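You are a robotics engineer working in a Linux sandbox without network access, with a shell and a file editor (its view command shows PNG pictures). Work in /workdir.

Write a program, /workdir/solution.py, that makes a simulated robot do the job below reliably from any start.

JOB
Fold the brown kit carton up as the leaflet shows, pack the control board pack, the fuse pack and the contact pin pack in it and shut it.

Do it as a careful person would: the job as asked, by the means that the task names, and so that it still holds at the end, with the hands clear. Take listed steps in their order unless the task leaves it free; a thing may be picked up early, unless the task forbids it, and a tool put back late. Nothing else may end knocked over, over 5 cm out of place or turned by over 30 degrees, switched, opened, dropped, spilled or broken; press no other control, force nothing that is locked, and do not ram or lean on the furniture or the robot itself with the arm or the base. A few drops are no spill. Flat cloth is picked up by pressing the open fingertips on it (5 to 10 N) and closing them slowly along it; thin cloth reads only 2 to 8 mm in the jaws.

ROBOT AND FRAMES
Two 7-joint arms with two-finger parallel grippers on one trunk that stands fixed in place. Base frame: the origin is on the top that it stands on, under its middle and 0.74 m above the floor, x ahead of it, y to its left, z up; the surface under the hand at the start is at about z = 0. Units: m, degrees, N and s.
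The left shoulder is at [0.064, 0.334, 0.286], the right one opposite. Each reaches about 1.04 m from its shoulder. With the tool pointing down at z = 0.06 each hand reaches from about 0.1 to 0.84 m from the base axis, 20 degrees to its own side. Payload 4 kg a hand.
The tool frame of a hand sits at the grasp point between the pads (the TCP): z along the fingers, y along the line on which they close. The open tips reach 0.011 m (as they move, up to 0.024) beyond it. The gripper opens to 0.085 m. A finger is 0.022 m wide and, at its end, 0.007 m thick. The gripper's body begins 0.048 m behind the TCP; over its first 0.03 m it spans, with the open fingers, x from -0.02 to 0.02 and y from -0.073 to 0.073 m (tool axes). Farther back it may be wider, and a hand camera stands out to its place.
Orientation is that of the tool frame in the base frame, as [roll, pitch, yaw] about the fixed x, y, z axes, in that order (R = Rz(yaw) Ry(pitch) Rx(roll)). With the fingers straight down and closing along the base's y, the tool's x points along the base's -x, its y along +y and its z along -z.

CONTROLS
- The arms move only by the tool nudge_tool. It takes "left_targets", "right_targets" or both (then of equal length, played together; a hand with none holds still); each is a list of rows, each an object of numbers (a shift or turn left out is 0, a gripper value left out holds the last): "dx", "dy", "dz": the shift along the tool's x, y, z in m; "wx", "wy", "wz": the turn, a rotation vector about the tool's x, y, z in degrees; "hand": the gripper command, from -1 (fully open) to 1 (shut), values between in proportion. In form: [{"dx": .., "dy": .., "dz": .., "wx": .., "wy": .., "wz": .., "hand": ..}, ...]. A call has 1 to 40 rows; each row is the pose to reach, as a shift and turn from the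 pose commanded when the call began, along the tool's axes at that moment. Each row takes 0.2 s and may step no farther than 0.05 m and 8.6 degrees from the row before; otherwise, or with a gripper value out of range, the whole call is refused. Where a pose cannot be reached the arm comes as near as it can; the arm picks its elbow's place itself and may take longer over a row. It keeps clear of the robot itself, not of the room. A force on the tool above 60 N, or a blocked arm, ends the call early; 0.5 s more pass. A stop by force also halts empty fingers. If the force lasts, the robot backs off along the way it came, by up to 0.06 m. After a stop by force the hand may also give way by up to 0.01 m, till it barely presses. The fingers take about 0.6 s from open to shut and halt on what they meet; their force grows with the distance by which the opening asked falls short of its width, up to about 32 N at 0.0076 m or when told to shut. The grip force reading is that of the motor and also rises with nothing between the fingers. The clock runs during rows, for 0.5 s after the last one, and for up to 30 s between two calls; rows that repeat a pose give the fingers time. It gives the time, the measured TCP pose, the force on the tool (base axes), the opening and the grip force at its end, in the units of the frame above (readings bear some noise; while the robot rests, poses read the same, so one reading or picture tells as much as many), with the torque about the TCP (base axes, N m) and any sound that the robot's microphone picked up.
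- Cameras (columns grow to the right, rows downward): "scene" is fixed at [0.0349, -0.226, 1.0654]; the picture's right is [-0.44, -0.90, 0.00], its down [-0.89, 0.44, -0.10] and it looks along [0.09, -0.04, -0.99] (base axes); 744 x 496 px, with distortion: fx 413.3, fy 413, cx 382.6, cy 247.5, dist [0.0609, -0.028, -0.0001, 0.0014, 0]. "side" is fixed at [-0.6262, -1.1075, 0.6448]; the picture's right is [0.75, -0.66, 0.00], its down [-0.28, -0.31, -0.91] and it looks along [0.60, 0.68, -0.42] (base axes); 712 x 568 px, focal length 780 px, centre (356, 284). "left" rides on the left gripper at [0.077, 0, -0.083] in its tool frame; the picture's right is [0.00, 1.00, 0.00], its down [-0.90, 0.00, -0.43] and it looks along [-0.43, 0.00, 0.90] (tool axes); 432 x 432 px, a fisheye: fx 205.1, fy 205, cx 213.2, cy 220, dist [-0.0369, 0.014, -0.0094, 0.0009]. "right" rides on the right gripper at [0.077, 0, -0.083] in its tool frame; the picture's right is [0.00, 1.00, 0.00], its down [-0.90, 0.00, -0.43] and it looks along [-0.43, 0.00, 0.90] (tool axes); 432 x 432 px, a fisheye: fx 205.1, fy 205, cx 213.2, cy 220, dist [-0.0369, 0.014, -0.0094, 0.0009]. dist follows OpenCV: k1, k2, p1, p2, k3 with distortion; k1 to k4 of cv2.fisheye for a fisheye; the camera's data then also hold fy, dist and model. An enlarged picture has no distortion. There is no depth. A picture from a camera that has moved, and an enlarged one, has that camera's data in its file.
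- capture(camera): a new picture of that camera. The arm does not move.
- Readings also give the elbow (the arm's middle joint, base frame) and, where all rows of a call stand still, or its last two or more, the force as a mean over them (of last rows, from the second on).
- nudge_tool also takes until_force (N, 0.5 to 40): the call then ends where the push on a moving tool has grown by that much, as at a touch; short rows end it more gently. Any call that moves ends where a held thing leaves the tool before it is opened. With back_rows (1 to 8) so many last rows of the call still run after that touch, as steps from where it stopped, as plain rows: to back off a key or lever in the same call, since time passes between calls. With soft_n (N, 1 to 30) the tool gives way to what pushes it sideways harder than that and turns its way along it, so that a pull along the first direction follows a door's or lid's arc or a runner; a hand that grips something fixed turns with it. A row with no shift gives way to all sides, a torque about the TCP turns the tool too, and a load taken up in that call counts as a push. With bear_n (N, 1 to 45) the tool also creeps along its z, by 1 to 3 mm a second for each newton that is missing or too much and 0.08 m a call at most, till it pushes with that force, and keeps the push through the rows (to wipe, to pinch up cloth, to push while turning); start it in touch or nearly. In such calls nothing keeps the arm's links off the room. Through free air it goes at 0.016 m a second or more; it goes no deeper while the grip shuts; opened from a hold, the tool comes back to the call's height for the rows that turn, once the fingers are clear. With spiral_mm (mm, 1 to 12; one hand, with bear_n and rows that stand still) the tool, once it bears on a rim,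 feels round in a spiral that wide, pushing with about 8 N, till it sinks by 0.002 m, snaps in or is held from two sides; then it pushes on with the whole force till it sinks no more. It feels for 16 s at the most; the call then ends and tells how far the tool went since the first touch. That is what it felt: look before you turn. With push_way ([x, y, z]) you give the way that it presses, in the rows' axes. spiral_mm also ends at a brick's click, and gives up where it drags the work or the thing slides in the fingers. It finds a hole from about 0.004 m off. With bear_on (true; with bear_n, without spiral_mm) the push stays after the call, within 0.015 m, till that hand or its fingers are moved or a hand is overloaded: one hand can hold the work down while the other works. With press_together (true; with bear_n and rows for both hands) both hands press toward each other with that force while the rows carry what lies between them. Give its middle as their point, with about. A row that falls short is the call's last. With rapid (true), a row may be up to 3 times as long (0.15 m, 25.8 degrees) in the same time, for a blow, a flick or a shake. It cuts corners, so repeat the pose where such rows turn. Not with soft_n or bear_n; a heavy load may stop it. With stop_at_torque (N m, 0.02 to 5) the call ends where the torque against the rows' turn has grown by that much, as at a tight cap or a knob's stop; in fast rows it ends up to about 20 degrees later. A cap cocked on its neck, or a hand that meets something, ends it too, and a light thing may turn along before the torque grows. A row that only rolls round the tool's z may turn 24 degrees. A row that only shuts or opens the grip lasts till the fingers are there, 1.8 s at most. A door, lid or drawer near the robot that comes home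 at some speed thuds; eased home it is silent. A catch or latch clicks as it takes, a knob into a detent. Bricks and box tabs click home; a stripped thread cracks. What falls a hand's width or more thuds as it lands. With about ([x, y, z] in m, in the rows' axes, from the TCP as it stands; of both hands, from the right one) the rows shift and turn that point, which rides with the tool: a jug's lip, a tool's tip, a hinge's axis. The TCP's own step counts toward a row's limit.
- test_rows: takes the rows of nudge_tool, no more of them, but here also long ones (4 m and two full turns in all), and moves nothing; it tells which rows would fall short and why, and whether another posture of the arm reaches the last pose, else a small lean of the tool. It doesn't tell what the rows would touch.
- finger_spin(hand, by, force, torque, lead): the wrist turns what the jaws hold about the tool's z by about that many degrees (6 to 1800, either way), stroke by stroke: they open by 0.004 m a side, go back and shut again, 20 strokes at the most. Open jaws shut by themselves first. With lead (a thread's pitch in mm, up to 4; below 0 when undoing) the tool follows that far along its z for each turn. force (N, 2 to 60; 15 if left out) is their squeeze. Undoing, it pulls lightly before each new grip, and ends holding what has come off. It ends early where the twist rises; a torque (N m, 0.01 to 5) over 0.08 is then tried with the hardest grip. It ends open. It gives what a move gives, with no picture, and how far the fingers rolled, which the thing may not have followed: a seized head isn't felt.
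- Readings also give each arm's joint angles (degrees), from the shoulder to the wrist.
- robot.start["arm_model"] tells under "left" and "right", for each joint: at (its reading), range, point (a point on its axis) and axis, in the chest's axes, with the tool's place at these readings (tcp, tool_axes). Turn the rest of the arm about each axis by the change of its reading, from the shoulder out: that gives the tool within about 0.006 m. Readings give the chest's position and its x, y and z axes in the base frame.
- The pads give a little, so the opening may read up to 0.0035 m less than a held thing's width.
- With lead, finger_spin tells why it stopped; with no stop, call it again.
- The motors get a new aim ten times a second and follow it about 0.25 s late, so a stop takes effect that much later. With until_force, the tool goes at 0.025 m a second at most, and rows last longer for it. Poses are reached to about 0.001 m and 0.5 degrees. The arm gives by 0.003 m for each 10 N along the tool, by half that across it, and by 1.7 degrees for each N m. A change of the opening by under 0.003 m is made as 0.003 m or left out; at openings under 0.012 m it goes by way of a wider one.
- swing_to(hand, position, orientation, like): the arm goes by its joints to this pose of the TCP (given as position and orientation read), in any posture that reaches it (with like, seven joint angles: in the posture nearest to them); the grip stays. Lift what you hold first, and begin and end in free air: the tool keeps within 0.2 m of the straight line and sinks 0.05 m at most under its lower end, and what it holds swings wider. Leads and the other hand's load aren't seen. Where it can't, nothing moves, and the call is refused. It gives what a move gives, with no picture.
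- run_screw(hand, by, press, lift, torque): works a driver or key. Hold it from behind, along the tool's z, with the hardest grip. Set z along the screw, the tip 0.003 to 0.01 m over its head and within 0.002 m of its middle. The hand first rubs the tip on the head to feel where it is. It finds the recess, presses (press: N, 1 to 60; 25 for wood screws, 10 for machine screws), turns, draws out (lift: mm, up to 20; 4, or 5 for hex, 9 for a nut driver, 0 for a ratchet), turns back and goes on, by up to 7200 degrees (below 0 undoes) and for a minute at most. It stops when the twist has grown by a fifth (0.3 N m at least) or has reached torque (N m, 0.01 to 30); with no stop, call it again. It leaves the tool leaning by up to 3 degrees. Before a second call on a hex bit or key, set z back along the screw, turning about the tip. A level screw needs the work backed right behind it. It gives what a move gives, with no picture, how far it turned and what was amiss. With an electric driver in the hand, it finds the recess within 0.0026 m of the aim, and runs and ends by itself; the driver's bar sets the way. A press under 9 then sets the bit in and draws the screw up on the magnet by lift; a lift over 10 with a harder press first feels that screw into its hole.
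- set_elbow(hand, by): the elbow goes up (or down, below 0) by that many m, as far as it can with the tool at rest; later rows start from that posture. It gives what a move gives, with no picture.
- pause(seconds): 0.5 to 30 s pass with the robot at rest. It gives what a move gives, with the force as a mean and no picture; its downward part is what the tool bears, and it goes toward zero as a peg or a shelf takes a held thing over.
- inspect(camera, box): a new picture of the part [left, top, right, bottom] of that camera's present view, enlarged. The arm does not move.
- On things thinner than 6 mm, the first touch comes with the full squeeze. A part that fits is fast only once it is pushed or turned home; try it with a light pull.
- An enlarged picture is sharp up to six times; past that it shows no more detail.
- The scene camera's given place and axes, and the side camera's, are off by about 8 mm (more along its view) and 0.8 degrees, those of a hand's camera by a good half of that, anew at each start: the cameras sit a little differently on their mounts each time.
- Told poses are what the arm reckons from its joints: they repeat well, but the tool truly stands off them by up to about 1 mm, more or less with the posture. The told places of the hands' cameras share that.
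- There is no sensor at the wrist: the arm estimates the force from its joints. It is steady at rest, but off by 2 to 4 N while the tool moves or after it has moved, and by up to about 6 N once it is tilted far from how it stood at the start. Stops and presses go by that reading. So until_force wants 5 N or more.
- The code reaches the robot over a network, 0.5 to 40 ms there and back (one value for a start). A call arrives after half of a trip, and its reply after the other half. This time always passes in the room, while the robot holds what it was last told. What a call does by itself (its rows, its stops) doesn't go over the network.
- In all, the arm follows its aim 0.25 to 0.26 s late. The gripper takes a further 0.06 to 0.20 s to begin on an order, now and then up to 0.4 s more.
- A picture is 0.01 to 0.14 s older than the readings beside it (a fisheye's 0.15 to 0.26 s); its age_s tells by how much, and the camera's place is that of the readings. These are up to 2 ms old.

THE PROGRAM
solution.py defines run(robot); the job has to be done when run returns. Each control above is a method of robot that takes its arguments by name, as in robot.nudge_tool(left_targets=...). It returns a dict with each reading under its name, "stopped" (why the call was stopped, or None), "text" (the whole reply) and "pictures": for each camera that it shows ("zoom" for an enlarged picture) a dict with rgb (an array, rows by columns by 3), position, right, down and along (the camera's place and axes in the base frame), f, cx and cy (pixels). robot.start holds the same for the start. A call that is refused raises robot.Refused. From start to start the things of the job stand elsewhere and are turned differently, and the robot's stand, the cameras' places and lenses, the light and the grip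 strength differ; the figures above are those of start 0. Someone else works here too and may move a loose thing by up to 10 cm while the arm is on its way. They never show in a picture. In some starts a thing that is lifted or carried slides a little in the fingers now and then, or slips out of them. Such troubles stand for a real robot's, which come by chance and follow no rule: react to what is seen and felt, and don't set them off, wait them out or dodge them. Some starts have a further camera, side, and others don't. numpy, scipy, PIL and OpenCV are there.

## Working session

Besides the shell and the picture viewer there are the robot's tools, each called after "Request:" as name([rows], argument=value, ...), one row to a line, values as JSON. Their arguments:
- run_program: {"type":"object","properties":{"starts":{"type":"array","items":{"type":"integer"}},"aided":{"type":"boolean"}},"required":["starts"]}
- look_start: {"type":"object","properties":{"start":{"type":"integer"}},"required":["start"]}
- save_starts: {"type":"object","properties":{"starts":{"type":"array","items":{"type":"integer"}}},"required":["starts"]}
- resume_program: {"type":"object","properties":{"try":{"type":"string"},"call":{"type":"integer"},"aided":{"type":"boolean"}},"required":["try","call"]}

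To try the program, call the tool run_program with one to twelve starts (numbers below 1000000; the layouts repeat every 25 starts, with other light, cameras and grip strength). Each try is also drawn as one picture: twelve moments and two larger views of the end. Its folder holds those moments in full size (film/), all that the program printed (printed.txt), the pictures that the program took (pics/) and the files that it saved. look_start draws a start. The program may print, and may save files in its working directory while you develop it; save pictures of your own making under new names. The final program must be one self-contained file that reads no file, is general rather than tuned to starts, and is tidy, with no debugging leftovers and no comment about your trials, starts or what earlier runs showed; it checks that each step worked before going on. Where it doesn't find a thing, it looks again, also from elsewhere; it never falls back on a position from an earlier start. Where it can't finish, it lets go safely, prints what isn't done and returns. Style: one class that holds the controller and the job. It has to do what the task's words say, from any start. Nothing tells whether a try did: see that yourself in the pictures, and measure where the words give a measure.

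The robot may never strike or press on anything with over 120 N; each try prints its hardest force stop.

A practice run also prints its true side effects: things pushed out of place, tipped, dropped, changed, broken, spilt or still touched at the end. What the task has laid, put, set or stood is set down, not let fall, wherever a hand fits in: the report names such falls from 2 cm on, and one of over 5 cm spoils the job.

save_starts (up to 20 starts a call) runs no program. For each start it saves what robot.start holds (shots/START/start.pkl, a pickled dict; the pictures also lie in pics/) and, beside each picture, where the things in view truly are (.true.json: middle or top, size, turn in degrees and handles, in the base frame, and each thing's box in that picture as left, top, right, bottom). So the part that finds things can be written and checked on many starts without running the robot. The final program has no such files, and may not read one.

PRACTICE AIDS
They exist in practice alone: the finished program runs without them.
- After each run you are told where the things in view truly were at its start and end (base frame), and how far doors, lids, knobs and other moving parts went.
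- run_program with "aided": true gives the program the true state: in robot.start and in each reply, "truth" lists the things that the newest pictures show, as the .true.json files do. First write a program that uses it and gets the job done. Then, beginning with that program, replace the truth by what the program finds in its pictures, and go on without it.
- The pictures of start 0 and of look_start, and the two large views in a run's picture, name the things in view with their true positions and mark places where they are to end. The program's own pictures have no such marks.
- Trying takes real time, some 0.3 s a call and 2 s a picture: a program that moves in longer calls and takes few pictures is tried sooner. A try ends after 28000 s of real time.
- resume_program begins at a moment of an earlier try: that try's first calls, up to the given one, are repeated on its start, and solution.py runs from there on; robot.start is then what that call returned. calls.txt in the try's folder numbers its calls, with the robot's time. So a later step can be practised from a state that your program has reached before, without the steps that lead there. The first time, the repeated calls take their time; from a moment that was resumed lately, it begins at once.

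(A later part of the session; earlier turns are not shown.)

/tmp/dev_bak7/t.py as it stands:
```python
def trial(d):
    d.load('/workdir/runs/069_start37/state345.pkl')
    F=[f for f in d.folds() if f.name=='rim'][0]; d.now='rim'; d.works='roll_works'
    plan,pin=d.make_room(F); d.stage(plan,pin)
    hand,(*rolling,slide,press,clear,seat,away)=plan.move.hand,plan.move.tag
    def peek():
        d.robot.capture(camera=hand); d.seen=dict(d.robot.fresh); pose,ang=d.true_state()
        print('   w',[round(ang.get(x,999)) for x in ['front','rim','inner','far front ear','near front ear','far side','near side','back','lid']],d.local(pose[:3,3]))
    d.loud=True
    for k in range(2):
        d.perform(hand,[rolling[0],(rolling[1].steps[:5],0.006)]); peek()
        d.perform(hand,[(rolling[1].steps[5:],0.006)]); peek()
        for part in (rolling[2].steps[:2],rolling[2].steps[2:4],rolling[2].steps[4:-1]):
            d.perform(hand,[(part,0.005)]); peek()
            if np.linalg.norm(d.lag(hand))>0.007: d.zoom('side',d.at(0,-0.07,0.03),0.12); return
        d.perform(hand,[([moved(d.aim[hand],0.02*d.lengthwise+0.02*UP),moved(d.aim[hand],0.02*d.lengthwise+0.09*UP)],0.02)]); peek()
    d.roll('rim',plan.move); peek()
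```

```bash
cd /workdir; ls; ls dev; wc -l dev/p*.py dev/foot_dev.py; cat dev/t.py; cat dev/t0.py; cat dev/mk.sh
```

```text
__pycache__
dev
pics
runs
shots
solution.py
start0
blank.png
col.py
common.py
e1.py
ed.py
fake.py
foot_dev.py
kin.py
lf.py
lg.sh
lib0.py
log.sh
logs.sh
maps.py
mk.sh
p0_head.py
p1_motion.py
p2_vision.py
p3_job.py
pk.py
pk2.py
pv.py
rec.py
s1.png
s2.png
sheet.py
st.py
sw.py
t.py
t0.py
t2.py
t3.py
tt.py
v1.py
v2.py
v3.py
v4.py
w1.py
w2.py
why.py
zs.py
   296 dev/p0_head.py
   409 dev/p1_motion.py
   392 dev/p2_vision.py
   851 dev/p3_job.py
    17 dev/pk.py
    10 dev/pk2.py
     9 dev/pv.py
   146 dev/foot_dev.py
  2130 total
def trial(d):
    d.survey(); d.loud=True
    def w(s,stroke): return None
    d.set_leaflet_back(); d.robot.capture(camera='scene')
    print(d.slide_leaflet(d.leaflet_home)); d.hands_off()
def trial(d): d.run()
#!/bin/bash
cd /workdir; cat dev/p0_head.py dev/p1_motion.py $(ls dev/p2_vision.py 2>/dev/null) dev/p3_job.py dev/foot_dev.py dev/${1:-t.py} > solution.py; python3 -m py_compile solution.py
```

```bash
cd /workdir/dev; cat p0_head.py; cat p1_motion.py | head -330
```

```text
"""Folds the kit carton up as its leaflet shows, packs the three packs in it and shuts it."""
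import re
from collections import namedtuple
from functools import partial
from itertools import product

import cv2
import numpy as np
from scipy.optimize import least_squares
from scipy.spatial import cKDTree
from scipy.spatial.transform import Rotation

HANDS = ("left", "right")
OTHER = {"left": "right", "right": "left"}
UP = np.array([0.0, 0.0, 1.0])
WIDE = 0.085                                    # full opening of a gripper
FINGER_WIDTH, FINGER_THICK = 0.022, 0.007
CARD = 0.003                                    # thickness of the card
FAIR = 4.0                                      # plans that cost less keep well clear of limits and things
KINDS = UNKNOWN, TABLE, BROWN, WHITE, BY_ARM, PINK, GREEN, BLUE = range(8)   # what a pixel shows


def _both_halves(half):
    return half + [(-u, v) for u, v in reversed(half)]


def _blank():
    """The flat blank in mm; u runs across it, v from the front wall to the lid.

    For each panel: its parent, a point of its crease, the way from the crease outward, its outline.
    """
    def strip(parent, way, half):
        return parent, (0, half[0][1]), (0, way), _both_halves(half)

    panels = {
        "floor": (None, (0, 0), (0, 1), _both_halves([(91.5, -76.7), (91.5, 76.7)])),
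        "front": strip("floor", -1, [(93, -76.7), (93, -124.7)]),
        "rim": strip("front", -1, [(88.7, -124.7), (88.7, -131.2)]),
        "inner": strip("rim", -1, [(88.5, -131.2), (85.7, -176.2), (68, -176.2), (66, -179.5),
                                   (35, -179.5), (33, -176.2)]),
        "back": strip("floor", 1, [(91.5, 76.7), (91.5, 124.5)]),
        "lid": strip("back", 1, [(87.3, 124.5), (87.3, 267.6)]),
        "flap": strip("lid", 1, [(82, 267.6), (70.7, 307)]),
    }
    for sign, end in ((1, "far"), (-1, "near")):
        for name, parent, crease, way, outline in (
            ("side", "floor", (91.5, 0), (1, 0), [(91.5, -73.5), (139.5, -73.5), (139.5, 73.5), (91.5, 73.5)]),
            ("front ear", end + " side", (116, -73.3), (0, -1),
             [(94.6, -73.3), (137.5, -73.3), (137.5, -111.5), (127.5, -131.7), (94.6, -131.7)]),
            ("back ear", end + " side", (116, 73.3), (0, 1),
             [(94.6, 73.3), (137.5, 73.3), (137.5, 107.5), (127.5, 127.5), (94.6, 127.5)]),
            ("wing", "lid", (87, 210), (1, 0),
             [(87, 131), (95, 132.5), (103, 138), (112, 148), (120, 160), (127, 175), (127, 245.5), (87, 260)]),
        ):
            panels[f"{end} {name}"] = (parent, (sign * crease[0], crease[1]), (sign * way[0], way[1]),
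                                       [(sign * u, v) for u, v in outline])
    return panels


Panel = namedtuple("Panel", "parent crease way outline")
PANELS = {name: Panel(parent, np.array([*crease, 0.0]) / 1000, np.array([*way, 0.0]),
                      np.array([(u, v, 0.0) for u, v in outline]) / 1000)
          for name, (parent, crease, way, outline) in _blank().items()}

# The packs in the order of packing: colour; length, width and height; where each goes in the carton (u, v);
# and whether it lies there with its length across, in which case it is gripped by its ends.
Pack = namedtuple("Pack", "kind size place across")
PACKS = {"control board pack": Pack(GREEN, (0.085, 0.056, 0.020), (-0.035, -0.013), False),
         "fuse pack": Pack(PINK, (0.060, 0.040, 0.018), (0.033, 0.045), True),
         "contact pin pack": Pack(BLUE, (0.065, 0.036, 0.018), (0.037, -0.020), False)}
LEAFLET = np.array([(0, -0.21, 0), (0, 0.21, 0), (0.135, 0.21, 0.265), (0.135, -0.21, 0.265)])   # its leaning face
LEAFLET_DEPTH = 0.193

CELL = 0.005                                    # the map of the table
MAP = np.stack(np.meshgrid(np.arange(-0.4, 0.7, CELL), np.arange(-0.9, 0.9, CELL), 0.0, indexing="ij"), -1)[:, :, 0]

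# Balls round a hand, in its tool frame: x, y, z, radius, and the share of the opening that adds to y.
HAND_BALLS = np.array(
    [(0, s * y, z, r, s * k) for s in (1, -1) for y, z, r, k in
     ((0.004, 0.010, 0.012, 0.5), (0.008, -0.012, 0.014, 0.5), (0.020, -0.036, 0.020, 0.4), (0.040, -0.062, 0.022, 0.15))]
    + [(0, 0, -0.075, 0.038, 0), (0, 0, -0.12, 0.042, 0), (0, 0, -0.17, 0.044, 0), (0, 0, -0.215, 0.044, 0),
       (0, 0, -0.26, 0.046, 0), (0.082, 0, -0.092, 0.022, 0), (-0.05, 0, -0.066, 0.02, 0), (-0.05, 0, -0.095, 0.02, 0),
       (0.055, 0.025, -0.16, 0.026, 0), (0.055, -0.025, -0.16, 0.026, 0),
       (0.02, 0, 0.008, 0.03, 0), (-0.02, 0, 0.008, 0.03, 0)])
FINGER_BALLS, LOAD_BALLS = [0, 1, 4, 5], [len(HAND_BALLS) - 2, len(HAND_BALLS) - 1]
ARM_BALLS = [(1, 3, k) for k in (0.3, 0.48, 0.66, 0.84, 1.0)] + [(3, 5, k) for k in (0.2, 0.4, 0.6, 0.8, 1.0)]
RADII = np.r_[HAND_BALLS[:, 3], [0.05] * len(ARM_BALLS)]
KEEP_OFF = np.r_[HAND_BALLS[:, 3], [0.085] * 5, [0.05] * 5]      # the radii between one arm and the other

Step = namedtuple("Step", "pose width")                  # a tool pose and the opening that goes with it
Stroke = namedtuple("Stroke", "steps pace hold", defaults=[0])   # steps played in one go, then a rest in s
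Move = namedtuple("Move", "hand steps cost tag")         # one way to do a stroke
Plan = namedtuple("Plan", "move joints balls cost")      # that way, with the arm's postures along it
# A two-handed step: the ways to do it, the ways to hold the carton meanwhile, the panels that it moves,
# and whether the carton is held by its rim.
Work = namedtuple("Work", "moves pins moving by_rim", defaults=[(), False])
# A fold: its crease, the works that can make it, how one is played, the angles that it leaves, the least that will do.
Fold = namedtuple("Fold", "name works play after least")
# A picture: the camera's name, pose and lens; each pixel's colour and kind.
View = namedtuple("View", "camera pose lens colours kinds")
LID = ("back", "lid", "flap", "far wing", "near wing")
FRONT = ("front", "rim", "inner")


class Stuck(Exception):
    """A step of the job cannot be done."""


def unit(v):
    v = np.asarray(v, float)
    return v / np.linalg.norm(v, axis=-1, keepdims=True)


def turn(axis, degrees):
    x, y, z = axis
    cross = np.array([[0, -z, y], [z, 0, -x], [-y, x, 0]]) / np.sqrt(x * x + y * y + z * z)
    return np.eye(3) + np.sin(np.radians(degrees)) * cross + (1 - np.cos(np.radians(degrees))) * cross @ cross


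def frame(axes, origin):
    pose = np.eye(4)
    pose[:3, :3], pose[:3, 3] = axes, origin
    return pose


def apply(pose, points):
    return np.asarray(points, float) @ pose[:3, :3].T + pose[:3, 3]


def moved(step, shift):
    return Step(frame(step.pose[:3, :3], step.pose[:3, 3] + shift), step.width)


def tool_axes(closing, lean=(0, 0, 0)):
    """Fingers down and closing along `closing`; then the wrist leans along `lean`, by its length in degrees."""
    y = unit(closing)
    axes = np.column_stack([np.cross(y, -UP), y, -UP])
    size = np.linalg.norm(lean)
    return turn(np.cross(UP, lean), size) @ axes if size > 1e-9 else axes


def tip_length(width):
    """How far the fingertips reach beyond the TCP at this opening."""
    return 0.024 - 0.057 * (1 - np.sqrt(1 - (width / 0.114 - 0.087) ** 2))


def tip_at(point, axes, width=0.0):
    return Step(frame(axes, np.asarray(point) - tip_length(width) * axes[:, 2]), width)


def tip_of(step):
    return apply(step.pose, (0, 0, tip_length(step.width)))


def tip_corner(axes, toward):
    """From the middle of the shut fingertips to their edge or corner that reaches farthest that way."""
    share = np.clip(unit(toward) @ axes[:, :2] / 0.05, -1, 1)
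    return axes[:, :2] @ (share * (FINGER_WIDTH / 2, FINGER_THICK))


def open_tip(axes, finger, toward):
    """From the middle between the wide open fingertips to the point of the one on the `finger` side
    that reaches farthest that way."""
    side = np.sign(axes[:, 1] @ finger)
    corners = np.array([(x, side * (WIDE / 2 + y), z) for x in (-0.01, 0.01) for y, z in ((0, 0), (0.007, 0), (0.0115, -0.003))]) @ axes.T
    reach = corners @ unit(toward)
    return corners[reach > reach.max() - 0.0005].mean(0)


def hand_balls(pose, width, loaded=False):
    """Middles of the balls that enclose a hand, for any array of poses."""
    width = np.broadcast_to(width, pose.shape[:-2])[..., None]
    local = np.broadcast_to(HAND_BALLS[:, :3], pose.shape[:-2] + (len(HAND_BALLS), 3)).copy()
    local[..., 1] += width * HAND_BALLS[:, 4]
    local[..., FINGER_BALLS, 2] += tip_length(width) - 0.024
    if not loaded:
        local[..., LOAD_BALLS, :] = (0, 0, -0.12)
    return local @ np.swapaxes(pose[..., :3, :3], -1, -2) + pose[..., None, :3, 3]


def hand_gap(steps, points):
    """Least gap between a hand at any of these steps and the points."""
    balls = hand_balls(np.array([step.pose for step in steps]), np.array([step.width for step in steps]))
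    return (np.linalg.norm(balls[:, :, None] - points, axis=-1).min(-1, initial=1) - HAND_BALLS[:, 3]).min()


def move_of(hand, strokes, cost):
    strokes = [Stroke(*stroke) for stroke in strokes]
    return Move(hand, [step for stroke in strokes for step in stroke.steps], cost, strokes)


def steps_between(a, b, length, degrees=7.0):
    """Even steps from a to b (without a), with the fingertips on a straight line."""
    spin = Rotation.from_matrix(a.pose[:3, :3].T @ b.pose[:3, :3]).as_rotvec()
    start, end = tip_of(a), tip_of(b)
    count = int(max(np.linalg.norm(end - start) / length, np.degrees(np.linalg.norm(spin)) / degrees) - 1e-6) + 1
    return [tip_at(start + k * (end - start), a.pose[:3, :3] @ Rotation.from_rotvec(k * spin).as_matrix(),
                   a.width + k * (b.width - a.width)) for k in np.arange(1, count + 1) / count]


def key_steps(steps, count):
    """So many of the steps, in their order; each takes the tool and the wrist farthest from those picked before."""
    poses = np.array([step.pose for step in steps])
    marks = np.concatenate([poses[:, :3, 3], poses[:, :3, 3] - 0.3 * poses[:, :3, 2]], axis=1)
    gaps, picked = np.linalg.norm(marks[:, None] - marks, axis=-1), [0]
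    while len(picked) < count:
        picked.append(gaps[picked].min(0).argmax())
    return [steps[k] for k in sorted(picked)]


def on_table(x, y, yaw):
    return frame(turn(UP, yaw), (x, y, 0))


def shifted(pose, x, y, yaw):
    """A pose turned about its own origin and shifted, both in the plane of the table."""
    return frame(turn(UP, yaw) @ pose[:3, :3], pose[:3, 3] + (x, y, 0))


def turn_between(a, b):
    spin = b[:3, :3] @ a[:3, :3].T
    return np.degrees(np.arctan2(spin[1, 0], spin[0, 0]))


def apart(a, b, lever=0.15):
    """How far two poses on the table differ, in m; a turn counts with this lever."""
    return max(np.linalg.norm((a - b)[:2, 3]), lever * np.radians(abs(turn_between(a, b))))


def toward(a, b, share):
    return shifted(a, *(share * (b - a)[:2, 3]), share * turn_between(a, b))


def poses_between(a, b, count):
    return [toward(a, b, share) for share in np.linspace(0, 1, count)]


def panel_pose(name, angles):
    """Takes a panel's points in the flat blank to where they are with the creases at these angles."""
    panel = PANELS[name]
    if panel.parent is None:
        return np.eye(4)
    fold = turn((panel.way[1], -panel.way[0], 0), angles.get(name, 0.0))
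    return panel_pose(panel.parent, angles) @ frame(fold, panel.crease - fold @ panel.crease)


def rectangle(length, width, height):
    return np.array([(1, 1, 2), (-1, 1, 2), (-1, -1, 2), (1, -1, 2)]) * (length, width, height) / 2


def border(outline, pitch):
    """Points about `pitch` apart round an outline."""
    return np.concatenate([np.linspace(a, b, int(np.linalg.norm(b - a) / pitch) + 1, endpoint=False)
                           for a, b in zip(outline, np.roll(outline, -1, axis=0))])


def fill(outline, pitch):
    """Points about `pitch` apart over a flat convex outline."""
    middle = np.mean(outline, axis=0)
    rings = int(np.linalg.norm(outline - middle, axis=1).max() / pitch) + 1
    return np.concatenate([middle[None]] + [border(middle + k * (outline - middle), pitch) for k in np.arange(1, rings + 1) / rings])


def cells(points):
    """The map's cells under these points."""
    index = np.round((np.asarray(points)[..., :2] - MAP[0, 0, :2]) / CELL).astype(int)
    return tuple(np.moveaxis(np.clip(index, 0, np.array(MAP.shape[:2]) - 1), -1, 0))


def distance_in(area):
    """For each cell of the map, how far it lies inside the area."""
    return CELL * cv2.distanceTransform(area.astype(np.uint8), cv2.DIST_L2, 5)


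def distance_to(points):
    """For each cell of the map, how far it lies from the nearest of the points."""
    area = np.ones(MAP.shape[:2], bool)
    area[cells(points)] = False
    return distance_in(area)


def sample(picture, pixels):
    pixels = np.clip(pixels, -9, 9999).astype(np.float32)
    if picture.dtype == np.float32:
        return cv2.remap(picture, pixels, None, cv2.INTER_LINEAR)
    column, row = np.moveaxis(np.round(pixels).astype(int), -1, 0)
    inside = (row >= 0) & (row < picture.shape[0]) & (column >= 0) & (column < picture.shape[1])
    return picture[row * inside, column * inside] * inside


OUTLINES = {name: border(panel.outline, 0.007) for name, panel in PANELS.items()}
SURFACES = {name: fill(panel.outline, 0.014) for name, panel in PANELS.items()}
LEAFLET_BASE = fill(np.array([*LEAFLET[:2], (LEAFLET_DEPTH, 0.21, 0), (LEAFLET_DEPTH, -0.21, 0)]), 0.015)
LEAFLET_POINTS = np.concatenate([fill(LEAFLET, 0.015), LEAFLET_BASE])


class CartonPacker:
    def __init__(self, robot):
        self.robot = robot
        self.state = robot.start
        self.sounds = []
        self.aim = {hand: self.measured(hand) for hand in HANDS}
        self.arms = {hand: self.read_arm(hand) for hand in HANDS}
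        self.mounts = self.mount_balls()
        self.random = np.random.default_rng(0)
        self.pinning = None          # (hand, spot on the blank) while a hand pins the carton down
        self.carrying = None         # the hand that holds a pack
        self.carton = frame(np.eye(3), CARD / 2 * UP)    # from the blank's (u, v, up) to the base frame
        self.planned = self.carton   # where the carton was when the present moves were planned
        self.angles = dict.fromkeys(PANELS, 0.0)         # crease angles in degrees
        self.leaflet = self.leaflet_home = on_table(9, 9, 0)     # the pose of the leaflet's foot, now and at the start
        self.clutter = np.zeros((0, 3))                  # points on other things that lie around
        self.packs = {}              # the pose of each loose pack that has been found
        self.packed = {}             # the pose, in the carton, of each pack that is in its place
        self.casts = {}              # each camera's colour cast
        self.camera_errors = {camera: np.zeros(6) for camera in ("scene", *HANDS)}
        self.wall = (UP, 9.0)        # the way to the room's wall, and how far off it is
        self.inland = self.open = np.zeros(MAP.shape[:2])   # how far a place is from the table's edge, and from things
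< truncated lines 319-370 >
...f grip(self, hand, width):
        step = Step(self.aim[hand].pose, width)
        self.note(self.robot.nudge_tool(**{hand + "_targets": [self.row(hand, step)]}))
        self.aim[hand] = step

    def swing(self, hand, joints):
        pose = self.forward(hand, joints)[0]
        try:
            reply = self.note(self.robot.swing_to(
                hand=hand, position=pose[:3, 3].tolist(), like=np.degrees(joints).tolist(),
                orientation=Rotation.from_matrix(pose[:3, :3]).as_euler("xyz", degrees=True).tolist()))
        except self.robot.Refused:
            return False
        self.aim[hand] = Step(self.measured(hand).pose if reply["stopped"] else pose, self.aim[hand].width)
        return not reply["stopped"] and np.abs(self.joints(hand) - joints).max() < 0.25

    # ------------------------------------------------------------------ kinematics

    def read_arm(self, hand):
        model, chest = self.robot.start["arm_model"][hand], np.array(self.robot.start["chest position"])
        axes = unit(model["axis"])
        cross = np.array([np.cross(axis, -np.eye(3)) for axis in axes])
        low, high = np.radians(model["range"]).T
        return dict(at=np.radians(model["at"]), low=low, high=high, axes=axes, cross=cross, cross2=cross @ cross,
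                    points=np.array(model["point"]) + chest,
                    tool=frame(np.array(model["tool_axes"]).T, np.array(model["tcp"]) + chest))

    def forward(self, hand, joints):
        """The tool's pose, and a point and the axis of each joint, for any array of postures."""
        arm = self.arms[hand]
        change = (joints - arm["at"])[..., None, None]
        turns = np.eye(3) + np.sin(change) * arm["cross"] + (1 - np.cos(change)) * arm["cross2"]
        shape = joints.shape[:-1]
        axes, shift = np.broadcast_to(np.eye(3), shape + (3, 3)), np.zeros(shape + (3,))
        points, ways = [], []
        for k in range(7):
            points.append(axes @ arm["points"][k] + shift)
            ways.append(axes @ arm["axes"][k])
            axes = axes @ turns[..., k, :, :]
            shift = points[-1] - axes @ arm["points"][k]
        pose = np.zeros(shape + (4, 4))
        pose[..., :3, :] = axes @ arm["tool"][:3]
        pose[..., :3, 3] += shift
        pose[..., 3, 3] = 1
        return pose, np.stack(points, -2), np.stack(ways, -2)

    def inverse(self, hand, joints, goals, rounds):
        """Damped least squares from these postures to these poses: the postures, and what each still misses."""
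        arm = self.arms[hand]
        for k in range(rounds + 1):
            pose, points, ways = self.forward(hand, joints)
            spin = np.cross(pose[:, :3, :3], goals[:, :3, :3], axis=1).sum(2) / 2
            miss = np.concatenate([goals[:, :3, 3] - pose[:, :3, 3], 0.3 * spin], axis=1)
            if k == rounds:
                return joints, np.linalg.norm(miss, axis=1)
            effect = np.concatenate([np.cross(ways, pose[:, None, :3, 3] - points), 0.3 * ways], axis=2)
            change = (effect @ np.linalg.solve(effect.transpose(0, 2, 1) @ effect + 1e-4 * np.eye(6), miss[..., None]))[..., 0]
            change *= np.minimum(1, 0.5 / (np.abs(change).max(axis=1, keepdims=True) + 1e-9))
            joints = np.clip(joints + change, arm["low"], arm["high"])

    def first_guesses(self, hand, poses):
        """For each pose a few elbow-up postures that nearly reach it, worked out for an arm without offsets."""
        def about(axis, angles):
            return Rotation.from_rotvec(angles.reshape(-1, 1) * np.eye(3)[axis]).as_matrix().reshape(*angles.shape, 3, 3)

        upright, points, ways = self.forward(hand, np.zeros(7))
        upper, fore, tool = np.diff([*points[[1, 3, 5], 2], upright[2, 3]])
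        signs = np.sign(ways.sum(1))
        target = (poses[:, :3, 3] - tool * poses[:, :3, 2] - (*points[0, :2], points[1, 2]))[:, None]
        elbow = np.arccos(np.clip(((target ** 2).sum(-1) - upper ** 2 - fore ** 2) / (2 * upper * fore), -1, 1))
        elbow, swivel = np.broadcast_arrays(elbow, np.radians([-44, -20, 0, 20, 44]))
        x, y, z = fore * np.sin(elbow) * np.cos(swivel), fore * np.sin(elbow) * np.sin(swivel), upper + fore * np.cos(elbow)
        slope = np.arccos(np.clip(target[..., 2] / np.hypot(x, z), -1, 1))
        base = np.arctan2(target[..., 1], target[..., 0]) - np.arctan2(y, np.hypot(x, z) * np.sin(slope))
        shoulder = slope - np.arctan2(x, z)
        forearm = about(2, base) @ about(1, shoulder) @ about(2, swivel) @ about(1, elbow)
        rest = np.swapaxes(forearm, -1, -2) @ (poses[:, :3, :3] @ upright[:3, :3].T)[:, None]
        twist = np.arctan(rest[..., 1, 2] / (rest[..., 0, 2] + 1e-9))
        rest = about(2, -twist) @ rest
        joints = np.stack([base, shoulder, swivel, elbow, twist, np.arctan2(rest[..., 0, 2], rest[..., 2, 2]),
                           np.arctan2(rest[..., 1, 0], rest[..., 1, 1])], -1)
        return signs * ((joints + np.pi) % (2 * np.pi) - np.pi)

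    # ------------------------------------------------------------------ clearance

    def mount_balls(self):
        """The robot's fixed parts as balls (x, y, z, radius): the camera mast and the feet of the arms."""
        mast = [(0, 0, 0.02, 0.05), (0, 0, 0.045, 0.048), (-0.17, 0, 0.8, 0.11)]
        mast += [(x, 0, 0.095, 0.027) for x in (-0.07, -0.04, 0, 0.025, 0.047)]
        mast += [(-0.26 * (z - 0.1), 0, z, 0.024) for z in np.arange(0.12, 0.75, 0.035)]
        feet = [(*self.arms[hand]["points"][0, :2], z, 0.066 if z < 0.2 else 0.08) for hand in HANDS for z in np.arange(0.02, 0.31, 0.04)]
        return np.array(mast + feet)

    def carton_points(self, pose=None, without=(), angles=None):
        pose = self.carton if pose is None else pose
        return np.concatenate([apply(pose @ panel_pose(name, angles or self.angles), SURFACES[name])
                               for name in PANELS if name not in without] + [np.zeros((0, 3))])

    def pack_points(self, name):
        pose = self.packs[name] if name in self.packs else self.carton @ self.packed[name]
        return apply(pose, fill(rectangle(*PACKS[name].size), 0.012))

    def update_obstacles(self, without=()):
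        nowhere, things = [(9, 9, 9)], [self.pack_points(name) for name in (*self.packs, *self.packed) if name not in without]
        things += [apply(self.leaflet, LEAFLET_POINTS)] * ("leaflet" not in without)
        self.fixed = cKDTree(np.concatenate([nowhere, self.clutter, *things]))
        card = self.carton_points(without=without)
        self.card = cKDTree(np.concatenate([nowhere, card[card[:, 2] > 0.008]]))

    def balls(self, hand, joints, width):
        """Middles of the balls that enclose the arm, for any array of postures."""
        pose, points, _ = self.forward(hand, joints)
        on_arm = np.stack([(1 - k) * points[..., a, :] + k * points[..., b, :] for a, b, k in ARM_BALLS], -2)
        return np.concatenate([hand_balls(pose, width, self.carrying == hand), on_arm], -2)

    def balls_now(self, hand):
        return self.balls(hand, self.joints(hand), self.aim[hand].width)

    def clearance(self, balls, slack=None, touching=True):
        """Least gap to the room, the carton and the robot's fixed parts.

        With a slack the fingers may touch the table, and unless told otherwise the carton;
        the rest of the hand may then come so much nearer to both.
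        """
        flat = balls.reshape(-1, 3)
        shape = balls.shape[:-1]
        card = self.card.query(flat, distance_upper_bound=0.085)[0].reshape(shape) - RADII
        table = balls[..., 2] - RADII
        if slack is not None:
            table[..., FINGER_BALLS] = 1
        if slack and touching:
            card[..., FINGER_BALLS] = 1
        card = np.minimum(card, table) + (slack or 0)
        fixed = np.minimum(self.fixed.query(flat, distance_upper_bound=0.085)[0], self.wall[1] - flat @ self.wall[0]).reshape(shape) - RADII
        near = flat[:, 0] < 0.21
        square = (flat[near] ** 2).sum(1)[:, None] + (self.mounts[:, :3] ** 2).sum(1) - 2 * flat[near] @ self.mounts[:, :3].T
        mounts = np.full(len(flat), 0.09)
        mounts[near] = (np.sqrt(np.abs(square)) - self.mounts[:, 3]).min(1)
        mounts = mounts.reshape(shape) - RADII
        mounts[..., len(HAND_BALLS)] = 1
        return np.minimum(np.minimum(card, fixed), mounts).min(-1)

    @staticmethod
    def gap(balls, others):
        """Least gap between an arm in any array of postures and all the `others`, which are the other arm's balls."""
        others = np.reshape(others, (-1, len(RADII), 3))
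        low, high = balls.reshape(-1, 3).min(0) - 0.2, balls.reshape(-1, 3).max(0) + 0.2
        keep = np.ones(others.shape[:2], bool)
        keep[1:] = (np.diff(np.floor(others / 0.012), axis=0) != 0).any(-1)
        keep &= ((others > low) & (others < high)).all(-1)
        radii, others = np.broadcast_to(KEEP_OFF, keep.shape)[keep].astype(np.float32), others[keep].astype(np.float32)
        flat = balls.reshape(-1, 3).astype(np.float32)
        square = flat @ (-2 * others.T)
        square += (others ** 2).sum(-1)
        square += (flat ** 2).sum(-1)[:, None] + np.float32(1e-6)
        nearest = (np.sqrt(square, out=square) - radii).min(-1, initial=0.2)
        return (nearest.reshape(balls.shape[:-1]) - KEEP_OFF).min(-1)

    # ------------------------------------------------------------------ planning

    def plans(self, moves, slack=0.012, touching=True, samples=12):
        """Those of the moves that an arm can follow, with a posture for each, the best first."""
        found = []
        for hand in HANDS:
            own = [move for move in moves if move.hand == hand]
            if not own:
                continue
            arm, count = self.arms[hand], min(samples, max(len(move.steps) for move in own))
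            picks = [key_steps(move.steps, count) for move in own]
            poses = np.array([[step.pose for step in steps] for steps in picks])
            widths = np.array([[step.width for step in steps] for steps in picks])
            guesses = self.first_guesses(hand, poses[:, 0])
            which = np.repeat(np.arange(len(own)), guesses.shape[1])
            track = guesses.reshape(-1, 1, 7)
            good = ((track > arm["low"]) & (track < arm["high"])).all((1, 2))
            track, which = track[good], which[good]
            for k in range(count):
                if not len(which):
                    break
                joints, miss = self.inverse(hand, track[:, -1], poses[which, k], 4 if k else 3)
                room = np.minimum(joints - arm["low"], arm["high"] - joints).min(1)
                good = (miss < 0.002) & (room > np.radians(3))
                track, which = np.concatenate([track, joints[:, None]], axis=1)[good], which[good]
            if not len(which):
                continue
            track = track[:, 1:]
            balls = self.balls(hand, track, widths[which])
            free = self.clearance(balls, slack, touching).min(1)
            room = np.degrees(np.minimum(track - arm["low"], arm["high"] - track).min((1, 2)))
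            cost = (np.array([own[k].cost for k in which]) + 2 * np.clip(1 - room / 15, 0, 1) ** 2
                    + 3 * np.clip(1 - free / 0.03, 0, 1) ** 2 + 0.15 * np.abs(np.diff(track, axis=1)).max(2).sum(1)
                    + 0.1 * np.abs(track[:, 0] - self.joints(hand)).max(1)
                    + 0.3 * np.abs(track[:, :, 2]).max(1) ** 2 + 0.2 * np.abs(track[:, :, 4]).max(1) ** 2)
            kept = {}
            for k in np.argsort(cost):
                alike = kept.setdefault(which[k], [])
                if free[k] > 0.003 and len(alike) < 3 and all(np.abs(track[k, 0] - other).max() > 0.3 for other in alike):
                    alike.append(track[k, 0])
                    found.append(Plan(own[which[k]], track[k], balls[k], cost[k]))
        return sorted(found, key=lambda plan: plan.cost)

    def lone_plans(self, moves, slack=0.012):
        """Plans for one hand, which leave the other arm room to stand upright."""
        upright = {hand: self.balls(hand, np.zeros(7), 0.0) for hand in HANDS}
        return [plan for plan in self.plans(moves, slack) if self.gap(plan.balls, upright[OTHER[plan.move.hand]]).min() > 0.02]

    def best_beside(self, plans, hand, others, limit=np.inf):
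        """The best of this hand's plans while the other arm takes these postures: (cost, plan)."""
        plans, best = [plan for plan in plans if plan.move.hand == hand], (limit, None)
        for first in range(0, len(plans), 60):
            batch = plans[first:first + 60]
            if batch[0].cost >= best[0]:
                break
            balls = np.array([plan.balls for plan in batch])
            gap = self.gap(balls, others).min(1)
            costs = np.where(gap > 0.012, 3 * np.clip(1 - gap / 0.05, 0, 1) ** 2, np.inf) + [plan.cost for plan in batch]
            if costs.min() < best[0]:
                best = (costs.min(), batch[int(costs.argmin())])
        return best

    def best_pair(self, firsts, seconds):
        """The best two plans that the two arms can carry out side by side: (cost, first, second)."""
        best = (np.inf, None, None)
        for hand in HANDS:
            for first in [plan for plan in firsts if plan.move.hand == hand][:16]:
                cost, second = self.best_beside(seconds, OTHER[hand], first.balls, best[0] - first.cost)
                if second:
                    best = (cost + first.cost, first, second)
        return best

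    def route(self, hand, goal, width, direct, ceiling=None):
        """Postures to swing through to the goal, clear of everything; None if there are none.

        Given a ceiling, the load stays under it, and over places from which it could be picked up again.
        """
        arm, start, others = self.arms[hand], self.joints(hand), self.balls_now(OTHER[hand])

        def free(joints):
            balls = self.balls(hand, joints, width)
            gaps, load = [self.clearance(balls), self.gap(balls, others) - 0.01], balls[..., LOAD_BALLS, :].mean(-2)
            if ceiling:
                gaps += [self.inland[cells(load)] - 0.005, self.open[cells(load)] - 0.005, ceiling - load[..., 2]]
            return np.stack(gaps, -1)

        def least(joints, end, at_end):
            way = np.abs(joints - end).max(-1, keepdims=True)
            return np.minimum(at_end + 0.3 * way, np.maximum(at_end, 0) + 0.04 * way)

        def clear(a, b):
            joints = a[..., None, :] + np.linspace(0, 1, 17)[:, None] * (b - a)[..., None, :]
            need = np.minimum(0.025, np.minimum(least(joints, start, at_start), least(joints, goal, at_goal)))
            return (free(joints) > need).all((-2, -1))

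        at_start, at_goal = free(np.array([start, goal])) - 0.004
        if at_goal[1] < -0.004:
            return None
        if direct and clear(start, goal):
```

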